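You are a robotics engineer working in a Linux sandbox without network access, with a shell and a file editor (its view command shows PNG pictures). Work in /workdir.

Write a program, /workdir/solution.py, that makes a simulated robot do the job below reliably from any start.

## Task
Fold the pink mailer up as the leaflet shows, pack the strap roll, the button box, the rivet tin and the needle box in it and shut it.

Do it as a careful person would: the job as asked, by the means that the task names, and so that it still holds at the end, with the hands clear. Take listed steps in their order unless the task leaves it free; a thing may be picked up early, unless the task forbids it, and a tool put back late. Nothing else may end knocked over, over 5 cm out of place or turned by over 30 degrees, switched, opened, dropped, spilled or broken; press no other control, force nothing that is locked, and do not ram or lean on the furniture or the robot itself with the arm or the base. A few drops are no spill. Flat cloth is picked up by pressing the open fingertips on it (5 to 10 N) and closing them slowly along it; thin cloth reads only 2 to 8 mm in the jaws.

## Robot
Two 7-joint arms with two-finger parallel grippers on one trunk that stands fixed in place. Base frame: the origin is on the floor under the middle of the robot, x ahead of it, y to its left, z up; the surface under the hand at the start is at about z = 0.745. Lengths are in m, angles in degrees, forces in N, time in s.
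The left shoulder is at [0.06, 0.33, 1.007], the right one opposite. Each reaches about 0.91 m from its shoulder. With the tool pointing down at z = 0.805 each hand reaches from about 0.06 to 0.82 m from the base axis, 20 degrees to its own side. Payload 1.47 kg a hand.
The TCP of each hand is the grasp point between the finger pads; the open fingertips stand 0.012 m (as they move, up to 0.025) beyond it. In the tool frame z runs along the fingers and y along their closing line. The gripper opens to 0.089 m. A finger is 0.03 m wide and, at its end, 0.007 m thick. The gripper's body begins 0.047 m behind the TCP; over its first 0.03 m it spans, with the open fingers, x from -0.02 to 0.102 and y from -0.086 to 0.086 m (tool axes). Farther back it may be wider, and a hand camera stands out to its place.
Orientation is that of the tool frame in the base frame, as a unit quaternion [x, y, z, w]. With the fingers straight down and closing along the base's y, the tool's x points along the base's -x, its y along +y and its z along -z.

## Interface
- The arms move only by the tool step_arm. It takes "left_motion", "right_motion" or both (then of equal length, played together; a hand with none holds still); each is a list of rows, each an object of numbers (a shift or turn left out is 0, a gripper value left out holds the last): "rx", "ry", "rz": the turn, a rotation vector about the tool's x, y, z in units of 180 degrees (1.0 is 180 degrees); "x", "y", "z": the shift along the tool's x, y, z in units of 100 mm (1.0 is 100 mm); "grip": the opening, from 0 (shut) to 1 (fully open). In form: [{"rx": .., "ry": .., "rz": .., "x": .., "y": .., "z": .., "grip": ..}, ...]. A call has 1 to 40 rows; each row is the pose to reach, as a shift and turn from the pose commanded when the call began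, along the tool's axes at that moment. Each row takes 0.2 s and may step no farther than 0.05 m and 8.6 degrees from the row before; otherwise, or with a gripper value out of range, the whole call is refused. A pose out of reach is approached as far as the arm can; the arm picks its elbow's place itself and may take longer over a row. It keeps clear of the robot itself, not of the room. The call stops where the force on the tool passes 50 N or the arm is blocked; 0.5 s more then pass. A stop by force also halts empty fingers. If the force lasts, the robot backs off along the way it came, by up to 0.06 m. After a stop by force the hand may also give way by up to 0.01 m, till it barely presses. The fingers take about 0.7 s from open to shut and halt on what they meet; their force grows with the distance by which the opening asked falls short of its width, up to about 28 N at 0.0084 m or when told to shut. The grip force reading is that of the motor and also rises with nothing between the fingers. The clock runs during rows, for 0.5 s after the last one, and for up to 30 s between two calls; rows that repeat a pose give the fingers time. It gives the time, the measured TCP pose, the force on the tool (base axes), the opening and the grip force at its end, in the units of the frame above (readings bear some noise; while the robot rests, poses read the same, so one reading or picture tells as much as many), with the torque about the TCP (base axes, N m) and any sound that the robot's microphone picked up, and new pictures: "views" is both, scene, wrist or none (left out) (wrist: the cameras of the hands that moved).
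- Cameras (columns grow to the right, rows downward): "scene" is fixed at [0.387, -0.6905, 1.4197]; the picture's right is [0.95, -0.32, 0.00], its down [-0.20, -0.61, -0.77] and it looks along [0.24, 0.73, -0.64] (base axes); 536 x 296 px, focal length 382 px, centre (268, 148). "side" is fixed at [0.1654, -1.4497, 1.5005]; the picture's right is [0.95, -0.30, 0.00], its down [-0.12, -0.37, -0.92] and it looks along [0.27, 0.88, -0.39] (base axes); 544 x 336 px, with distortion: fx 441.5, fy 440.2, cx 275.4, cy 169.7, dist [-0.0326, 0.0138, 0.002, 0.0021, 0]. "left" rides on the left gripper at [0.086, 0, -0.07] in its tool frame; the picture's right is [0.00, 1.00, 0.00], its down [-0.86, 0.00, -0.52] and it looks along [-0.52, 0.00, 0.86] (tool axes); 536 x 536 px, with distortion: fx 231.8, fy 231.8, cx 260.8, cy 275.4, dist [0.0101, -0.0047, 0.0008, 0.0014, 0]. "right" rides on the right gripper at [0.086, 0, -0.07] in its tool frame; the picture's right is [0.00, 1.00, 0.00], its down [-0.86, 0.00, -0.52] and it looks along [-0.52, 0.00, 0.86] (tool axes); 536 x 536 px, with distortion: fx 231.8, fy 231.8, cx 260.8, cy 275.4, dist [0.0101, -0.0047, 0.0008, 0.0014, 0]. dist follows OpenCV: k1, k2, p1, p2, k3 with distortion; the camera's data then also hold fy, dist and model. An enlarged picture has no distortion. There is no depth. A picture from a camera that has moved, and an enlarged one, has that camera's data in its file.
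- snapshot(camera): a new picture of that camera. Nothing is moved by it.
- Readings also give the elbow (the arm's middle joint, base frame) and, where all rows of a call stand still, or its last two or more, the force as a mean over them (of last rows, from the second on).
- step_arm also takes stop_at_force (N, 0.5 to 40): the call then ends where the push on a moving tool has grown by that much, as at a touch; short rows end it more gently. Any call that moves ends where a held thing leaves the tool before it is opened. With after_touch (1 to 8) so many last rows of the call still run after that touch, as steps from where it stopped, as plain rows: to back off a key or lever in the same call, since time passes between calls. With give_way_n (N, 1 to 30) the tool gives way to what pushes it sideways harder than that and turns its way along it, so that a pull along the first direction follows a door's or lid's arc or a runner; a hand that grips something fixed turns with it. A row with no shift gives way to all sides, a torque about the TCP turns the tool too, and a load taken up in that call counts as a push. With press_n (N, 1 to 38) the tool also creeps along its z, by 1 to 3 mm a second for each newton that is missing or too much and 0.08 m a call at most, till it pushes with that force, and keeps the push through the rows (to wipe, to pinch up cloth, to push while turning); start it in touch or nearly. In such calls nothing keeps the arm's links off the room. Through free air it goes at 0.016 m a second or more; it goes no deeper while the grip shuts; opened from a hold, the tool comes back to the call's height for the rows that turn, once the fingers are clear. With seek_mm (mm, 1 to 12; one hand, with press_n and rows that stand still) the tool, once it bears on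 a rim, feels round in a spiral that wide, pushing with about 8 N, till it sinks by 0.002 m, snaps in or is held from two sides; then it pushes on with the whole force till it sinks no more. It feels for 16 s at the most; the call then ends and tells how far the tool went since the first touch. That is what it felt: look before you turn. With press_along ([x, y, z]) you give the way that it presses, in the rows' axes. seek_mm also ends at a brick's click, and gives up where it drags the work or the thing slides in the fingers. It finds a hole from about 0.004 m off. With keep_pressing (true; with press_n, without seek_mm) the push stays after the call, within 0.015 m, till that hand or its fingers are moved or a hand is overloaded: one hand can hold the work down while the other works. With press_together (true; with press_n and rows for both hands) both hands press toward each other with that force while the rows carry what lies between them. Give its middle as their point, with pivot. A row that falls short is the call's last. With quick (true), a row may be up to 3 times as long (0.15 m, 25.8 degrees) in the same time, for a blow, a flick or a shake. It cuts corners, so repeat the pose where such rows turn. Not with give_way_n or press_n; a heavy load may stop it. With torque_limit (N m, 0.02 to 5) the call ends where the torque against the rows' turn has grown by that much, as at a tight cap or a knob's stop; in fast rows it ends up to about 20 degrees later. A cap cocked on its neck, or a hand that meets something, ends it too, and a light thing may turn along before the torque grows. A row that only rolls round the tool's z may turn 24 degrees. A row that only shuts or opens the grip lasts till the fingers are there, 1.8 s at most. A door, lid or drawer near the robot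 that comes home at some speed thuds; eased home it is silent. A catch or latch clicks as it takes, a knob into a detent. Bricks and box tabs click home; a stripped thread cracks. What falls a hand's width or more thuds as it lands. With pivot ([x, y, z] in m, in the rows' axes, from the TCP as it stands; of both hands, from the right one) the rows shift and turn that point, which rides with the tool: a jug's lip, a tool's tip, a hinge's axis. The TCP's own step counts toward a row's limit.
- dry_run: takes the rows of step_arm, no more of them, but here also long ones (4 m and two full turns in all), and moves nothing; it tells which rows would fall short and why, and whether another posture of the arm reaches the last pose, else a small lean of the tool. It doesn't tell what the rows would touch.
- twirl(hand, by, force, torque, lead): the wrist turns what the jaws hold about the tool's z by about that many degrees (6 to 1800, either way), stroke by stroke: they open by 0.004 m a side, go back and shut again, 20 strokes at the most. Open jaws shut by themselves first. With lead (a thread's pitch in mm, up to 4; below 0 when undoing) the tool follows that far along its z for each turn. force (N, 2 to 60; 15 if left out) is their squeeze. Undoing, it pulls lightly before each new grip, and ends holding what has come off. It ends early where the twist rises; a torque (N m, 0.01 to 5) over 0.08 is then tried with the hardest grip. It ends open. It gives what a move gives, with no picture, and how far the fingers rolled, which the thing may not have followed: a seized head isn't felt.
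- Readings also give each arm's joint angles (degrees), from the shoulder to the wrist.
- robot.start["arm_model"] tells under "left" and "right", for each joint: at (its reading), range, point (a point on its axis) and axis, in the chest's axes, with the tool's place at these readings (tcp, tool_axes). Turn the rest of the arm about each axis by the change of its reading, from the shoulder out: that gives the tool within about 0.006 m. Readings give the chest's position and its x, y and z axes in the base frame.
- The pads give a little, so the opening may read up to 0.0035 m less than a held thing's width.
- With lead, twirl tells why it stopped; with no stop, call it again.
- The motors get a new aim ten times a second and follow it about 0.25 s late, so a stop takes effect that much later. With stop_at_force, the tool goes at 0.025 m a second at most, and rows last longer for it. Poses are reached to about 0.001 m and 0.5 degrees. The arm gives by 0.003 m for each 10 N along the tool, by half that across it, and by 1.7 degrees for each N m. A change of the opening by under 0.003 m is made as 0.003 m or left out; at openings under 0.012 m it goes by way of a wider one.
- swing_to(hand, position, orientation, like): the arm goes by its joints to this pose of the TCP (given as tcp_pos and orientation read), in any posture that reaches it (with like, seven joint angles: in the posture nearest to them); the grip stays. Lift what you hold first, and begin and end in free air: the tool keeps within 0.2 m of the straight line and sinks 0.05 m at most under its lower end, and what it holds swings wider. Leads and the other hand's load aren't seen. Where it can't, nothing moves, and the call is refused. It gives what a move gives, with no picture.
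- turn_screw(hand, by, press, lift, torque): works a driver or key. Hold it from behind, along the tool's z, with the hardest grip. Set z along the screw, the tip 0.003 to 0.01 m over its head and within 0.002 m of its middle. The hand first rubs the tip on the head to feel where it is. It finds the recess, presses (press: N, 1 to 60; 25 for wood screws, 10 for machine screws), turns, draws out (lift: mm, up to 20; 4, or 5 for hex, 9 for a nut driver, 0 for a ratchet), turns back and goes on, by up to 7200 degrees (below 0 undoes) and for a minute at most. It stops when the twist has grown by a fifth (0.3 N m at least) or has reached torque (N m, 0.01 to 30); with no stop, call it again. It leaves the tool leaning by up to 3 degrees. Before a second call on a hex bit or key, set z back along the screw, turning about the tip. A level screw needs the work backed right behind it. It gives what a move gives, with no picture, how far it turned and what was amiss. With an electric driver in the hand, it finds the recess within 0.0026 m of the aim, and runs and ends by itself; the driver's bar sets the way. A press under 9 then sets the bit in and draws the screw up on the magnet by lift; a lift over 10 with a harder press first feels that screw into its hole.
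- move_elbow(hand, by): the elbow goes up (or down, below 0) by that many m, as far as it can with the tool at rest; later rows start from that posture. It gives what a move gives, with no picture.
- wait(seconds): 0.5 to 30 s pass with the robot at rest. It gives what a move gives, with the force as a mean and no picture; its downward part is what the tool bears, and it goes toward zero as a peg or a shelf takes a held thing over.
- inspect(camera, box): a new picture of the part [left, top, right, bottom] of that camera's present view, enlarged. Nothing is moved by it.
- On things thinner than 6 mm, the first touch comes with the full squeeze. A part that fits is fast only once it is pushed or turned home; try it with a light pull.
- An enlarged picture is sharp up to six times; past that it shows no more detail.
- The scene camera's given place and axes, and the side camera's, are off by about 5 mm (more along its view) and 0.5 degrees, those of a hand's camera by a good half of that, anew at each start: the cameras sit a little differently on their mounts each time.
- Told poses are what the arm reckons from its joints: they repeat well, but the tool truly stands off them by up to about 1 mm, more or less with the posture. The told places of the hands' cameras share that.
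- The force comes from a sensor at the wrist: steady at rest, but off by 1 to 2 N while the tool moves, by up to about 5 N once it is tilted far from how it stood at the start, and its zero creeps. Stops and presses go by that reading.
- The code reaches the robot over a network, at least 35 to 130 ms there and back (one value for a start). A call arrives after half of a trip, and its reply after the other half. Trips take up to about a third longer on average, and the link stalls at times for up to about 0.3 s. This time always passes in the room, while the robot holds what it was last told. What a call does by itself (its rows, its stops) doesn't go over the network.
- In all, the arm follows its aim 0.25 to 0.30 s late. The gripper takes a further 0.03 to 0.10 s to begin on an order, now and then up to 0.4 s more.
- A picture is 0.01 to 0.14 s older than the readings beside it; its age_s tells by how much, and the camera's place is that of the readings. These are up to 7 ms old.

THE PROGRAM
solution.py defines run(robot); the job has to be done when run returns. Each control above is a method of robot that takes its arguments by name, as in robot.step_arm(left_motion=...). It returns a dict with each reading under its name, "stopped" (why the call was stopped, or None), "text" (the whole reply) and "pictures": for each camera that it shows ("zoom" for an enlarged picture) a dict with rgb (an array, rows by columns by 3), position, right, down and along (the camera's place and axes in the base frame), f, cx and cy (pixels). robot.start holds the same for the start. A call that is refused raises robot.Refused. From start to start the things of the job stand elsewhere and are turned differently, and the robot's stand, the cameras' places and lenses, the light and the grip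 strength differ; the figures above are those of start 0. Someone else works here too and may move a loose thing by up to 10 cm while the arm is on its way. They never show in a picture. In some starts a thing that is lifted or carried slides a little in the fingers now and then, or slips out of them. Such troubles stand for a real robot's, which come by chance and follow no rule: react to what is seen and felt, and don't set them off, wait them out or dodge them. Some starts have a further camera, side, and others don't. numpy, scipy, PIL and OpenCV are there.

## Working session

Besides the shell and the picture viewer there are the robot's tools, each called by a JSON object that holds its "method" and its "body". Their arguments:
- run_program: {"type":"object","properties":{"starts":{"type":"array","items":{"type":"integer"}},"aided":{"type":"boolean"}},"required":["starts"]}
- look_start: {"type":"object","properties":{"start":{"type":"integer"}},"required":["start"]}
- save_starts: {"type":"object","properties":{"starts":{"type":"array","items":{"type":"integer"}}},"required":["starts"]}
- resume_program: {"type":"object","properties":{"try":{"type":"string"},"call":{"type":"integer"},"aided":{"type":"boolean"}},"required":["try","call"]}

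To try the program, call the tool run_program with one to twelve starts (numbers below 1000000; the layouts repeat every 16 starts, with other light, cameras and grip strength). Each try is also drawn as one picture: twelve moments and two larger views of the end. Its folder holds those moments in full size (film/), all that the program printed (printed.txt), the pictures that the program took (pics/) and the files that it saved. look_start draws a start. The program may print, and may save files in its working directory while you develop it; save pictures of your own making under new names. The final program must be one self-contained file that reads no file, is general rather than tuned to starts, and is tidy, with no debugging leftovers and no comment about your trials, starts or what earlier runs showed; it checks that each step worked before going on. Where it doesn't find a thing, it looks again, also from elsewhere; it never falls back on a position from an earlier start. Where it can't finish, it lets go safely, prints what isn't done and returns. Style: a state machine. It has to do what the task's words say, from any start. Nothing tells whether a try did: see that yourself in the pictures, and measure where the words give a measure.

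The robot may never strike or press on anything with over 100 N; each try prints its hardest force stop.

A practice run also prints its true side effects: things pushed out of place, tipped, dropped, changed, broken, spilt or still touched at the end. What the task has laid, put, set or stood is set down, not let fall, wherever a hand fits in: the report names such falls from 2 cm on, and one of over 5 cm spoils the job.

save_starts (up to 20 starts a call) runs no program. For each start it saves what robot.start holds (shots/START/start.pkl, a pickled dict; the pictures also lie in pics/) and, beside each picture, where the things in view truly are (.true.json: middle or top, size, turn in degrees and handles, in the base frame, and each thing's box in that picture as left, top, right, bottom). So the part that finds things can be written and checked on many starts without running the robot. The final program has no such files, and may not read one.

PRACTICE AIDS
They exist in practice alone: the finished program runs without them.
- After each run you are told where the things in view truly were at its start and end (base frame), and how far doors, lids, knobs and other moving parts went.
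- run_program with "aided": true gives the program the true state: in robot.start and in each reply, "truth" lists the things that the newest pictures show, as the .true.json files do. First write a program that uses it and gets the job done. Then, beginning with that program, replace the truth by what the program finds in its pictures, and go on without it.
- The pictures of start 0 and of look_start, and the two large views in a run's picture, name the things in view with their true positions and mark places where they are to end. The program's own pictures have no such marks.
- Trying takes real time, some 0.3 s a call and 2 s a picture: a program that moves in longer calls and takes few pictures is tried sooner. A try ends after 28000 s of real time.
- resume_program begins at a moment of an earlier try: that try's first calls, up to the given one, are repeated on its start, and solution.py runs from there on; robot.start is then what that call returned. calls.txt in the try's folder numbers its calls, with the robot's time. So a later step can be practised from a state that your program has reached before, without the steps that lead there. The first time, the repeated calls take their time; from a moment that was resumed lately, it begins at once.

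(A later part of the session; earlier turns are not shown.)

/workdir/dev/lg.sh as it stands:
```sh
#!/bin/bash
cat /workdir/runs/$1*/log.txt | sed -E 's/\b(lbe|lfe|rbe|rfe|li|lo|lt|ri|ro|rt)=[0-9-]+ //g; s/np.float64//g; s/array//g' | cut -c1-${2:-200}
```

```bash
cd /workdir; for r in runs/058* runs/060*; do echo $r; grep -E "level|edge|TROUBLE" $r/log.txt | cut -c1-150 | sed -E 's/\|.*//' | head -9 | tr '\n' ';'; echo; done; dev/lg.sh 060_start8 150 | sed -n 1,45p
```

```text
runs/058_start1
16 level 0.1 ;25 edge [ 1.9 -0.1 -0.7][-11.7  -0.5   3.9] ;270 TROUBLE the tabs of a side wall do not click in ;339 TROUBLE the tabs of a side wall do not click in ;386 TROUBLE a hand ran into something ;422 TROUBLE a hand ran into something ;
runs/058_start10
16 level 0.0 ;25 edge [ 3.  -0.8 -1.3][-11.5  -0.7   4.2] ;
runs/058_start11
16 level -0.5 ;25 edge [ 2.3  0.7 -1.6][-11.9   1.5   3.2] ;323 TROUBLE the strap roll is not in the jaws ;
runs/058_start2
17 level 0.0 ;26 edge [ 2.1 -0.9 -1.3][-11.5  -0.5   4. ] ;269 TROUBLE the tabs of a side wall do not click in ;333 TROUBLE the tabs of a side wall do not click in ;404 TROUBLE the tabs of a side wall do not click in ;477 TROUBLE the tabs of a side wall do not click in ;
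runs/058_start3
15 level 0.1 ;24 edge [ 1.9 -0.3  0.4][-11.    1.5   0.5] ;
runs/058_start4
20 level 0.2 ;30 edge [ 1.3 -1.1 -0.8][-11.9   3.2   2.5] ;
runs/058_start7
16 level -0.2 ;26 edge [ 2.  -0.8 -1.2][-11.7   2.6   3.4] ;
runs/058_start8
17 level 0.1 ;26 edge [23.6 -1.   2.6][-1.6 -0.2  4. ] ;26 TROUBLE the front wall's edge was not felt ;51 level -0.6 ;60 edge [ 2.5 -0.  -1.8][-12.    1.9   5.2] ;
runs/060_start1
19 level -0.1 ;28 edge [ 2.4  0.7 -1.1][-11.1   0.1   3.7] ;60 TROUBLE a hand ran into something ;354 TROUBLE the tabs of a side wall do not click in ;422 TROUBLE a hand ran into something ;453 TROUBLE a hand ran into something ;504 TROUBLE a hand ran into something ;
runs/060_start12
20 level 0.1 ;29 edge [ 4.5  0.9 -1.1][-11.3  -2.6   5. ] ;242 TROUBLE the tabs of a side wall do not click in ;306 TROUBLE a hand ran into something ;410 TROUBLE the tabs of a side wall do not click in ;527 TROUBLE the tabs of a side wall do not click in ;
runs/060_start14
22 level 0.7 ;31 edge [ 3.  -0.3 -0.8][-11.4  -0.8   3.6] ;
runs/060_start2
22 level 0.1 ;31 edge [ 2.4 -0.8 -1.3][-10.9  -1.6   3.2] ;72 TROUBLE a pose is out of reach ;80 TROUBLE a pose is out of reach ;107 TROUBLE a pose is out of reach ;140 TROUBLE a pose is out of reach ;
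runs/060_start8
21 level 0.1 ;30 edge [22.9 -1.5  2.6][-1.2 -0.5  2.9] ;30 TROUBLE the front wall's edge was not felt ;52 level 0.1 ;61 edge [21.8 -1.   2.3][-3.5 -0.2  4.9] ;61 TROUBLE the front wall's edge was not felt ;83 level -0.4 ;92 edge [ 2.3 -0.1 -1.4][-11.6   2.3   5.1] ;
== survey 0.0
5 SEEN 441.1 -46.0 y-13.1  mis 0.01 |  | 445 -45 746 y-14 t0 | L -0.3 -0.1 0.1 R -0.3 0.1 0.2 
7 SEEN 444.4 -46.0 y-13.6  mis 0.01 |  | 445 -45 746 y-14 t0 | L -0.1 -0.3 -0.1 R 0.1 0.0 0.0 
10 SEEN 448.9 -45.8 y-14.0  mis 0.00 |  | 445 -45 746 y-14 t0 | L 0.0 0.0 -0.3 R -0.1 0.0 0.0 
10 SEEN 445.3 -45.9 y-13.4  mis 0.00 |  | 445 -45 746 y-14 t0 | L 0.0 0.0 -0.3 R -0.1 0.0 0.0 
10 mounts [-0.1, 0.3, 0.1, -2.1, 1.7, 9.6, -1.0, 0.2, 0.2, -0.2, 1.1, 0.7, 5.3, -0.8] |  | 445 -45 746 y-14 t0 | L 0.0 0.0 -0.3 R -0.1 0.0 0.0 
10 goal [495.         -18.90964829 745.        ] 300.0 |  | 445 -45 746 y-14 t0 | L 0.0 0.0 -0.3 R -0.1 0.0 0.0 
== front_wall 9.6
17 doubt [('front', 0, 0)] 29 29 |  | 445 -45 746 y-14 t0 | L 0.2 0.2 -0.1 R -0.6 0.2 -0.2 
17 SEEN 444.2 -44.5 y-13.4 f=-0 mis 0.00 |  | 445 -45 746 y-14 t0 | L 0.2 0.2 -0.1 R -0.6 0.2 -0.2 
21 level 0.1 |  | 445 -45 746 y-14 t0 | L -0.1 -0.7 2.9 R -0.3 0.1 -0.1 
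30 edge [22.9 -1.5  2.6][-1.2 -0.5  2.9] |  | 445 -45 746 y-14 t0 | L -1.3 -0.2 2.9 R 6.5 -2.3 25.4 
30 TROUBLE the front wall's edge was not felt |  | 445 -45 746 y-14 t0 | L -1.3 -0.2 2.9 R 6.5 -2.3 25.4 
== recover 30.0
45 doubt [('front', 1, 1)] 137 134 |  | 439 -47 746 y-13 t0 | L -0.3 -0.5 0.0 R -0.3 -0.1 0.0 
45 SEEN 439.6 -46.9 y-13.1 f=1 mis 0.00 |  | 439 -47 746 y-13 t0 | L -0.3 -0.5 0.0 R -0.3 -0.1 0.0 
== front_wall 44.8
49 SEEN 438.6 -46.9 y-13.2 f=0 mis 0.00 |  | 439 -47 746 y-13 t0 | L 0.0 -0.1 -0.4 R -0.7 0.3 -0.1 
52 level 0.1 |  | 439 -47 746 y-13 t0 | L -0.1 1.0 3.0 R -0.6 0.2 0.2 
61 edge [21.8 -1.   2.3][-3.5 -0.2  4.9] |  | 439 -47 746 y-13 t0 | L -3.5 0.6 4.9 R 6.0 -1.6 27.6 
61 TROUBLE the front wall's edge was not felt |  | 439 -47 746 y-13 t0 | L -3.5 0.6 4.9 R 6.0 -1.6 27.6 
== recover 61.3
76 doubt [('front', 2, 2)] 144 148 |  | 434 -49 747 y-13 t0 | L 0.3 -0.1 -0.2 R 0.1 -0.2 -0.2 
76 SEEN 434.7 -48.9 y-12.8 f=2 mis 0.00 |  | 434 -49 747 y-13 t0 | L 0.3 -0.1 -0.2 R 0.1 -0.2 -0.2 
== front_wall 75.7
80 SEEN 433.7 -48.7 y-12.9 f=0 mis 0.00 |  | 434 -49 747 y-13 t0 | L -0.3 0.0 0.1 R -0.5 0.2 0.0 
83 level -0.4 |  | 434 -49 747 y-13 t0 | L -1.2 2.3 7.6 R -0.7 0.1 -0.1 
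92 edge [ 2.3 -0.1 -1.4][-11.6   2.3   5.1] |  | 434 -49 746 y-13 t0 | L -10.8 4.8 5.1 R 6.3 -1.1 26.2 
99 doubt [('front', 24, 24)] 37 37 | f=21 | 434 -49 746 y-13 t0 | L 0.5 0.2 0.3 R 5.5 -1.3 27.0 
99 SEEN 432.8 -48.4 y-13.1 f=24 mis 0.00 | f=21 | 434 -49 746 y-13 t0 | L 0.5 0.2 0.3 R 5.5 -1.3 27.0 
107 doubt [('front', 88, 88)] 89 98 | f=88 | 432 -48 747 y-13 t0 | L -0.5 1.7 8.7 R -0.4 0.4 -0.2 
107 SEEN 434.2 -48.0 y-13.0 f=88 mis 0.00 | f=88 | 432 -48 747 y-13 t0 | L -0.5 1.7 8.7 R -0.4 0.4 -0.2 
== place 106.9
109 SEEN 434.1 -50.3 y-13.0 f=87 mis 0.00 | f=88 | 433 -48 747 y-13 t0 | L 1.0 -0.9 2.6 R -0.5 -0.2 -0.3 
== back_wall 119.7
121 SEEN 497.1 -21.4 y-0.1 f=88 mis 0.00 | f=88 | 495 -19 747 y0 t0 | L 1.0 -0.8 4.9 R -0.2 -0.3 -0.2 
145 over [ -68.8   64.8   67.   142.8   -5.8   -2.2 -156.3] | b=143 f=76 | 497 -19 747 y0 t1 | L 0.3 0.2 0.0 R 1.5 0.1 8.1 
182 doubt [('back', 86, 87), ('left front ear', -3, -2), ('left back ear', -10, -11), ('right front ear', 1, -1), ('right back ear', 5, 4)] 1323 313 |
182 SEEN 489.5 -22.8 y5.4 b=87 f=75 mis 0.00 | | 489 -24 746 y5 t0 | L 0.2 0.1 -0.3 R -0.2 -0.1 -0.4 
== ears 182.4
188 SEEN 490.1 -24.9 y5.2 b=87 f=75 mis 0.00 | f=76 | 489 -24 746 y5 t0 | L 0.4 -0.3 -0.5 R -0.3 0.2 -0.1 
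193 SEEN 492.2 -25.3 y5.1 b=84 f=87 mis 0.00 | b=83 f=88 | 491 -24 747 y5 t0 | L -0.3 0.7 3.3 R -0.5 0.0 0.0 
214 doubt [('right back ear', 83, 83), ('right front ear', 89, 89)] 356 362 | b=70 f=88 | 490 -24 747 y5 t0 | L 0.6 -0.6 3.0 R 0.0 0.3 -0.1 
214 SEEN 491.9 -24.5 y5.0 b=81 f=87 mis 0.00 | b=70 f=88 | 490 -24 747 y5 t0 | L 0.6 -0.6 3.0 R 0.0 0.3 -0.1 
221 SEEN 491.1 -22.2 y5.0 b=73 f=77 mis 0.00 | f=77 | 492 -24 746 y5 t0 | L 0.3 -0.1 -0.3 R -0.7 0.2 0.1 
```

```bash
cd /workdir; cat dev/fake.py | head -120; cat dev/clear.py | head -60
```

```text
# offline kinematic run of the job: python3 dev/fake.py [start...] ; env V=1 verbose, X= goal x
import sys,os,pickle,json,glob; sys.path.insert(0,'/workdir/dev')
from kin import K,gap,np,Rot
import cv2
src=''.join(open(f).read() for f in ['/workdir/dev/rig.py']+sorted(glob.glob('/workdir/dev/see*.py'))+sorted(glob.glob('/workdir/dev/job?.py')))
G={'print':lambda *a:None}; exec(compile('\n'.join(l for l in src.split('\n') if not l.rstrip().endswith('# dbg')),'sol','exec'),G)
WALL=[.777,.647,.689,.58,.662,.698,.532,.641,.614,.668,.675,.594,.727,.608,.749,.661]
def jac(k,q):
    t,r,P,A=k.fk(q); return t,r,P,np.vstack([np.cross(A,t-P).T,A.T])
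def follow(k,q,p,R,n=3):
    for share in [1/i for i in range(n,0,-1)]+[1]:
        t,r,P,J=jac(k,q); e=share*np.r_[p-t,cv2.Rodrigues(R@r.T)[0].ravel()]; W=np.ones(7)
        for _ in range(3):
            Jw=J*W; dq=W*(Jw.T@np.linalg.solve(Jw@Jw.T+1e-4*np.eye(6),e)); over=((q+dq<k.lim[:,0])|(q+dq>k.lim[:,1]))&(W>0)
            if not over.any(): break
            W[over]=0
        q=np.clip(q+dq,*k.lim.T)
    t,r,P,A=k.fk(q); return q,max(1000*np.linalg.norm(p-t),np.degrees(np.linalg.norm(cv2.Rodrigues(R@r.T)[0])))
def swivel(h,q):
    P=K[h].fk(q)[2]; a=P[4]-P[0]; a/=np.linalg.norm(a); e=P[3]-P[0]; side=np.cross([0,0,1],a); side/=np.linalg.norm(side); up=np.cross(a,side)
    return np.degrees(np.arctan2(e@side,e@up))*(1 if h=='left' else -1)
class Fake:
    Refused=Exception
    def __init__(s,i):
        st=pickle.load(open(f'/workdir/shots/{i}/start.pkl','rb')); s.q={h:np.radians(st[h+'_joint angles']) for h in K}
        s.cmd={h:K[h].fk(s.q[h])[:2] for h in K}; s.w={h:.0888 for h in K}; s.t=0; s.log=[]; s.tag=''
        s.start={**s.reply(),'arm_model':st['arm_model'],'chest position':st['chest position']}
    def reply(s,stopped=None):
        r=dict(stopped=stopped,text='click',time=s.t)
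        for h in K:
            p,R=s.cmd[h]; r.update({h+'_tcp_pos':p,h+'_orientation':Rot.from_matrix(R).as_quat(),h+'_width':max(s.w[h],.003),h+'_contact_force':np.zeros(3),h+'_joint angles':np.degrees(s.q[h]),h+'_elbow':K[h].fk(s.q[h])[2][3]})
        return r
    def note(s,h,err,jump):
        q=np.degrees(s.q[h]); f=sys._getframe(); names=[]
        while f: names.append(f.f_code.co_name+':%d'%f.f_lineno) if f.f_code.co_filename=='sol' else 0; f=f.f_back
        names=[n for n in names if n.split(':')[0] not in('call','move','go','travel','press','safe_rows','raise_elbow')]
        s.log.append(dict(sw=swivel(h,s.q[h]),h=h,q=q,err=err,jump=jump,ey=K[h].fk(s.q[h])[2][2:4,1].max(),ez=K[h].fk(s.q[h])[2][2:6,2].min(),gap=gap(s.q['left'],s.q['right'])[0],where='<'.join(names[:2]),lim=np.degrees(np.minimum(s.q[h]-K[h].lim[:,0],K[h].lim[:,1]-s.q[h])).min()))
    def step_arm(s,left_motion=None,right_motion=None,stop_at_force=None,quick=False,**kw):
        rows={h:m for h,m in(('left',left_motion),('right',right_motion)) if m}; base=dict(s.cmd); n=len(next(iter(rows.values()))); assert 0<n<=40
        for i in range(n):
            for h,m in rows.items():
                r=m[i]; p0,R0=base[h]; p=p0+R0@np.array([r['x'],r['y'],r['z']])*.1; R=R0@Rot.from_rotvec(np.pi*np.array([r['rx'],r['ry'],r['rz']])).as_matrix()
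                assert np.linalg.norm(p-s.cmd[h][0])<.05*(3 if quick else 1) and np.degrees(Rot.from_matrix(R.T@s.cmd[h][1]).magnitude())<8.6*(3 if quick else 1)
                q0=s.q[h]; s.q[h],err=follow(K[h],q0,p,R)
                if err>1: s.q[h],err=follow(K[h],q0,p,R,16)
                pass; s.cmd[h]=(p,R); s.w[h]=r['grip']*.0888; s.note(h,err,np.degrees(abs(s.q[h]-q0).max()))
        s.t+=.2*n+.6
        return s.reply('as much as was asked' if stop_at_force and stop_at_force<6 else None)
    def swing_to(s,hand,position,orientation,like):
        q0=s.q[hand]; p0=s.cmd[hand][0]; s.cmd[hand]=(np.array(position),Rot.from_quat(orientation).as_matrix()); s.q[hand],_=follow(K[hand],np.radians(like),*s.cmd[hand],20); s.t+=4
        dev=max(np.linalg.norm(K[hand].fk(q0+t*(s.q[hand]-q0))[0]-p0-t*(position-p0)) for t in np.linspace(0,1,9)); s.swings=getattr(s,'swings',[])+[round(1000*dev)]; return s.reply()
    def wait(s,seconds): s.t+=seconds; return s.reply()
    def move_elbow(s,hand,by):
        k=K[hand]; z0=k.fk(s.q[hand])[2][3,2]
        for _ in range(200):
            t,r,P,J=jac(k,s.q[hand]); n=np.linalg.svd(J)[2][-1]; best=None
            for d in(.03,-.03):
                q,err=follow(k,np.clip(s.q[hand]+d*n,*k.lim.T),*s.cmd[hand],1); z=k.fk(q)[2][3,2]
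                if err<.5 and (z-P[3,2])*np.sign(by)>2e-5 and abs(z-z0)<abs(by): best=q
            if best is None: break
            s.q[hand]=best
        s.t+=1.3; s.elbows=getattr(s,'elbows',0)+1; s.note(hand,0,0); return s.reply()
BLANK=[(556,65),(422,30),(436,52),(449,-65),(556,-31),(588,14),(579,-148),(524,-24),(445,-45),(522,32),(395,12),(476,-126),(487,47),(485,-81),(564,84),(553,30)]
def _it(i):
    T={}
    for f in glob.glob(f'/workdir/shots/{i}/pics/*.true.json'):
        t=json.load(open(f)); T.update({x['name']:x for x in (t if isinstance(t,list) else t['things'])})
    return {n:(1000*T[n]['centre'][0],1000*T[n]['centre'][1],T[n]['yaw']+90) for n in G['ITEMS']}
ITEMPOS=[_it(i) for i in range(16)]
def run(i,until='done'):
    rob=Fake(i); job=G['Job'](rob); Frame=G['Frame']
    T=json.load(open(f'/workdir/shots/{i}/pics/000_scene.true.json')); T={t['name']:t for t in (T if isinstance(T,list) else T['things'])}; job.T=T
    yaw=(T['pink mailer']['yaw']+90+90)%180-90; job.model=dict(x=BLANK[i][0],y=BLANK[i][1],yaw=yaw)
    def look(*a):
        if job.model.get('front')==15: job.model['front']=23
        job.doubtful=[]
        if job.model.get('back')==83: pass
        return []
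    job.look=look; job.feel_corner=lambda s:None; job.rig.force=lambda s: job.box.R@([5.5,0,27] if s==job.worker else [-11,0,0])
    job.view=lambda *a,**k:None; job.check_grip=lambda:None; job.pinched=lambda s:True; job.gripped=lambda:True; job.model['front']=0; job.inside=lambda sp:job.item is None
    IT=ITEMPOS[i]; job.spots={n:Frame(*IT[n],750) for n in IT}; G['find_item']=lambda v,item,z=0:([Frame(*IT[n],750) for n in IT if G['ITEMS'][n] is item][0],1)
    exec(open('/workdir/dev/fakehooks.py').read(),dict(G,job=job,rob=rob,T=T))
    job.spread(BLANK[i][0]+25,BLANK[i][1],200)
    for roll in(90,165): job.rig.travel({s:[job.hover(s,-55,175,135,40,roll)]*2 for s in(1,-1)})
    job.goal=Frame(float(os.environ.get('X',465 if BLANK[i][0]<440 else 495)),BLANK[i][1]*.88,0); job.worker=1 if BLANK[i][1]*.88>45 else -1
    if 'W' in os.environ: job.worker=int(os.environ['W'])
    state='front_wall'
    while state not in(until,'done') and hasattr(job,state): state=getattr(job,state)()
    return rob
if __name__=='__main__':
    for i in map(int,sys.argv[1:]):
        rob=run(i,os.environ.get('U','done')); L=rob.log; bad={}
        for e in L:
            for name,flag,val in(('wall',e['h']=='left' and e['ey']>WALL[i]-.09,1000*(e['ey']+.06-WALL[i])),('err',e['err']>2,e['err']),('lim',e['lim']<3,-e['lim']),('gap',e['gap']<.005,-1000*e['gap']),('jump',e['jump']>32,e['jump']),('low',e['ez']<.85,850-1000*e['ez'])):
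                key=(e['where'],e['h'][0],name)
                if flag and (key not in bad or val>bad[key][0]): bad[key]=(val,e['q'].round().astype(int).tolist())
        print(i,'t=%.0f'%rob.t,'el',getattr(rob,'elbows',0),getattr(rob,'swings',''),*['%s J3 %d..%d sw %d..%d'%(h[0],*[f(e[k] if k=='sw' else e['q'][2] for e in L if e['h']==h) for k in('q','sw') for f in(min,max)]) for h in K],'maxy %.3f'%max(e['ey'] for e in L if e['h']=='left'),{n:c for n in('wall','err','lim','gap','jump','low') if (c:=sum(k[2]==n for k in bad))})
        if os.environ.get('V'):
            for k,v in bad.items():
                if k[2] in os.environ['V'] or os.environ['V']=='1': print('    ',*k,'%.0f'%v[0],v[1])
import sys; sys.path.insert(0,'/workdir/dev'); sys.path.insert(0,'/tmp')
from fake import *
globals().update({k:v for k,v in G.items() if not k.startswith('__')})
from scipy.spatial import cKDTree
def grid(*r,st=4): return np.stack(np.meshgrid(*[np.linspace(a,b,max(2,int(abs(b-a)/st)+1)) for a,b in r]),-1).reshape(-1,len(r))
def tube(a,b,z0,z1,p=2.):
    g=grid((0,360),(z0,z1),st=5); c,s=cos(g[:,0]),sin(g[:,0]); k=(abs(c)**p+abs(s)**p)**(-1/p); return np.column_stack([a*c*k,b*s*k,g[:,1]])
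def hand(w):
    t=tip_length(w); P={}
    g=grid((-15,15),(0,1),(0,44),st=3.7); f=np.column_stack([g[:,0],w/2+g[:,1]*(7+g[:,2]/8),t-g[:,2]]); P['f+']=f; P['f-']=f*[1,-1,1]
    g=grid((-12,12),(0,1),(0,1),st=.12); g=g[np.isin(g[:,0],np.unique(g[:,0])[::33])]
    top=min(w/2+50,86); d=t+47
    k=np.column_stack([g[:,0],(w/2+g[:,1]*14)*(1-g[:,2])+g[:,2]*(10+g[:,1]*(top-10)),t-44-g[:,2]*26]); k2=np.column_stack([g[:,0],top+(50-top)*g[:,2],t-70-g[:,2]*20])
    k=np.vstack([k,k2]); P['knuckle']=np.vstack([k,k*[1,-1,1]])
    P['body']=np.vstack([tube(20,50,-47,-60,3),tube(30,55,-60,-75,3),tube(37,55,-75,-130,3)])
    P['black']=grid((-58,-37),(-20,20),(-117,-80))
    P['cam']=np.vstack([grid((73,105),(-17,17),(-96,-62),st=5),np.linspace([80,0,-90],[37,0,-120],12)])
    P['wrist']=tube(45,45,-130,-260)
    return P
def card(model):
    out={}
    for name,(R,sh) in placements(model).items():
        o=np.array(PANELS[name][3],np.float32); g=grid(*zip(o.min(0),o.max(0)),st=3)
        g=g[[cv2.pointPolygonTest(o,tuple(map(float,p)),False)>=0 for p in g]]; out[name]=lifted(g,1.5)@R.T+sh
    return out
_c={}
def near(pose,model,only=None,skip=(),limit=8):
    key=tuple(sorted(model.items()))
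    if key not in _c: _c[key]={n:cKDTree(p) for n,p in card(model).items()}
    res=[]
    for part,pts in hand(pose.width).items():
        W=pose.p+pts@pose.R.T
        if W[:,2].min()-TABLE<(3 if part[0]=='f' else 25): res.append('%s/table %.0f'%(part,W[:,2].min()-TABLE))
        for n,tree in _c[key].items():
            if (only and not any(o in n for o in only)) or any(s in part+'/'+n for s in skip): continue
            d=tree.query(W,distance_upper_bound=limit+2)[0].min()-1.5
            if d<limit: res.append('%s/%s %.0f'%(part,n,d))
    return res
def hands(a,b,limit=12):
    res=[]
    for n,p in hand(a.width).items():
        t=cKDTree(a.p+p@a.R.T)
        for m,q in hand(b.width).items():
            d=t.query(b.p+q@b.R.T,distance_upper_bound=limit)[0].min()
            if d<limit: res.append('%s|%s %.0f'%(n,m,d))
    return res
k=K['left']
def natural(pose,sw=0):
    p=pose.p/1000; w=p-.24*pose.R[:,2]; az=np.degrees(np.arctan2(w[1]-.33,w[0]-.06)); best=None
    for j5,j7 in((0,-120),(0,0),(70,-120),(-70,0),(70,120)):
        q=np.radians([-az,10,sw,125,j5,45,j7])
        for it in range(40):
            t,r,P,J=jac(k,q); e=np.r_[p-t,.3*cv2.Rodrigues(pose.R@r.T)[0].ravel()]; J[3:]*=.3; J[:,2]=0
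            dq=J.T@np.linalg.solve(J@J.T+1e-5*np.eye(6),e); q=q+dq*min(1,.3/abs(dq).max())
            if np.linalg.norm(e)<1e-4: break
        d=(np.degrees(q)+180)%360-180
        if np.linalg.norm(e)<1e-3 and abs(d[0])<100 and 0<d[3]<180 and (best is None or abs(d[4])<abs(best[4])): best=d
        if best is not None and best[5]>0: break
    return best
def joints(f,places=((465,-130),(465,75),(500,0))):
```

```bash
cd /workdir; grep -h -E "squeezed w 9|dragged|pressed \|" runs/058*/log.txt runs/060*/log.txt | sed -E 's/\|[^|]*\|[^|]*\|/|/' | cut -c1-130 | head -70; grep -h -o "heard[^|]*" runs/05[3-9]*/log.txt runs/060*/log.txt | sort | uniq -c; cat dev/fakehooks.py
```

```text
215 squeezed w 9.6 | L -0.5 1.6 2.6 R 0.7 -2.1 0.2 
217 dragged | L -7.7 5.9 23.3 R 1.3 -2.1 0.0 
222 pressed | L -8.2 6.5 26.7 R 1.8 -1.4 -2.0 heard: click, click
219 squeezed w 9.2 | L -0.6 0.6 5.4 R -0.2 0.8 2.3 
221 dragged | L -6.0 5.7 21.6 R 0.3 -0.1 2.5 heard: click, click
226 pressed | L -7.8 6.8 28.3 R 1.3 -0.8 1.1 
262 squeezed w 9.2 | L 1.1 -1.0 2.1 R -0.2 2.5 2.4 
264 dragged | L 2.8 -2.5 0.1 R -9.0 -4.5 26.0 
270 pressed | L 1.1 0.4 3.4 R -9.4 -5.1 26.6 heard: click, click
205 squeezed w 9.2 | L -2.0 2.1 8.7 R 1.3 -0.2 -0.2 
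207 dragged | L -7.4 8.4 27.2 R 2.4 -1.1 -0.3 
212 pressed | L -6.5 6.4 26.5 R 1.5 -1.9 -0.5 heard: click, click
248 squeezed w 9.2 | L -0.2 2.3 2.1 R 1.2 -3.2 3.0 
250 dragged | L -0.5 5.0 4.2 R -6.7 -6.7 22.8 
255 pressed | L 2.0 -0.3 2.1 R -11.2 -2.7 26.5 heard: click, click
215 squeezed w 9.6 | L -0.4 0.7 3.5 R 0.9 -0.9 1.3 
217 dragged | L -7.6 5.5 21.7 R 1.6 -1.9 0.5 heard: click, click
222 pressed | L -9.7 5.9 27.0 R 1.9 -1.2 0.9 
212 squeezed w 9.3 | L -1.0 0.9 7.3 R 1.0 1.5 0.6 
214 dragged | L -8.8 7.8 28.0 R 2.1 0.2 0.0 
219 pressed | L -8.0 6.8 26.4 R 1.4 -0.5 -0.5 heard: click, click
255 squeezed w 9.3 | L 0.5 -3.4 2.6 R -1.8 2.8 5.0 
256 dragged | L 1.4 -3.2 1.3 R -8.0 -1.5 22.9 heard: click, click
262 pressed | L 2.3 0.7 0.3 R -9.4 -3.2 26.9 
215 squeezed w 9.2 | L -2.2 -0.2 10.3 R 0.5 2.8 1.0 
217 dragged | L -6.8 4.6 25.4 R 1.0 3.1 0.9 heard: click, click
222 pressed | L -7.3 8.0 27.6 R 1.3 -1.3 0.5 
258 squeezed w 9.2 | L 1.4 -2.3 2.5 R -1.2 2.2 3.4 
260 dragged | L 1.8 -2.2 2.0 R -10.0 -2.6 24.5 
265 pressed | L 1.5 1.0 2.1 R -10.5 -5.3 26.3 heard: click, click
222 squeezed w 9.3 | L -0.7 -1.2 2.6 R 0.2 0.6 -0.1 
224 dragged | L -8.6 6.1 23.7 R 1.0 0.4 -0.5 
229 pressed | L -8.7 7.0 26.9 R 1.4 -0.8 -0.9 heard: click, click
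268 squeezed w 9.3 | L 1.8 -0.1 2.3 R 0.6 -1.8 4.2 
270 dragged | L 2.9 0.7 1.4 R -8.0 -7.1 25.1 
275 pressed | L 3.4 1.0 0.7 R -9.7 -4.8 26.6 heard: click, click
246 squeezed w 9.1 | L 1.1 -1.4 3.0 R -0.3 1.1 2.6 
248 dragged | L -6.8 4.6 24.2 R 0.7 1.0 1.3 
253 pressed | L -8.4 6.0 26.9 R 0.9 -0.1 1.6 heard: click, click
289 squeezed w 9.1 | L 0.9 -0.8 2.0 R -0.8 -1.1 5.2 
291 dragged | L 1.9 -0.3 0.5 R -8.6 -4.7 23.0 heard: click, click
296 pressed | L 2.2 -0.2 0.7 R -10.4 -5.3 26.7 
256 squeezed w 9.2 | L -0.2 0.0 2.6 R 0.4 -0.4 0.4 
258 dragged | L -8.4 5.3 24.6 R 1.2 -0.7 0.2 
264 pressed | L -8.0 4.8 27.0 R 1.7 -1.0 -1.1 heard: click, click
304 dragged | L 1.5 1.5 6.8 R -5.3 -8.5 21.8 
309 pressed | L 3.6 0.3 6.5 R -5.4 -4.3 27.3 
314 dragged | L 2.1 1.0 6.3 R -4.8 -8.5 23.2 
320 pressed | L 3.6 0.5 5.9 R -5.5 -3.9 26.9 
325 dragged | L 1.6 1.0 7.0 R -4.7 -8.5 22.9 
330 pressed | L 3.3 0.1 6.0 R -4.5 -3.3 26.7 
336 dragged | L 1.8 1.2 6.6 R -4.3 -8.8 23.7 
341 pressed | L 3.5 0.6 5.9 R -4.3 -3.0 25.2 
347 dragged | L 1.8 0.9 6.4 R -4.3 -7.6 22.3 
352 pressed | L 3.5 0.1 6.0 R -5.4 -2.6 26.2 
414 squeezed w 9.2 | L 2.1 -1.5 0.0 R -1.1 1.6 4.3 
416 dragged | L 2.8 -1.4 -0.5 R -9.3 -5.2 27.0 
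420 pressed | L 3.6 -1.5 -1.9 R -9.1 -4.6 27.4 
223 squeezed w 9.2 | L 0.6 3.8 0.5 R 0.0 -3.9 0.3 
225 dragged | L 0.9 3.9 0.4 R -5.0 -9.1 17.8 
231 pressed | L 1.5 0.6 -1.1 R -7.1 -4.3 26.2 
381 dragged | L 0.7 -5.3 -1.3 R -4.6 1.4 16.5 
386 pressed | L 3.0 0.6 -2.1 R -4.8 -7.1 26.6 
392 dragged | L -0.8 -4.5 -2.2 R -4.1 1.4 27.7 
397 pressed | L 3.6 1.6 -5.1 R -7.7 -8.0 27.3 
403 dragged | L -1.2 -3.2 -2.6 R -2.9 -0.4 26.7 
408 pressed | L 3.1 2.3 -4.1 R -7.5 -8.0 27.1 
476 dragged | L 0.9 3.7 -0.7 R -4.9 -8.3 19.8 
481 pressed | L 2.7 -2.9 -1.6 R -8.9 -4.0 29.1 
487 dragged | L 0.6 2.6 -0.2 R -6.5 -7.9 32.6 
     28 heard: click, click
```

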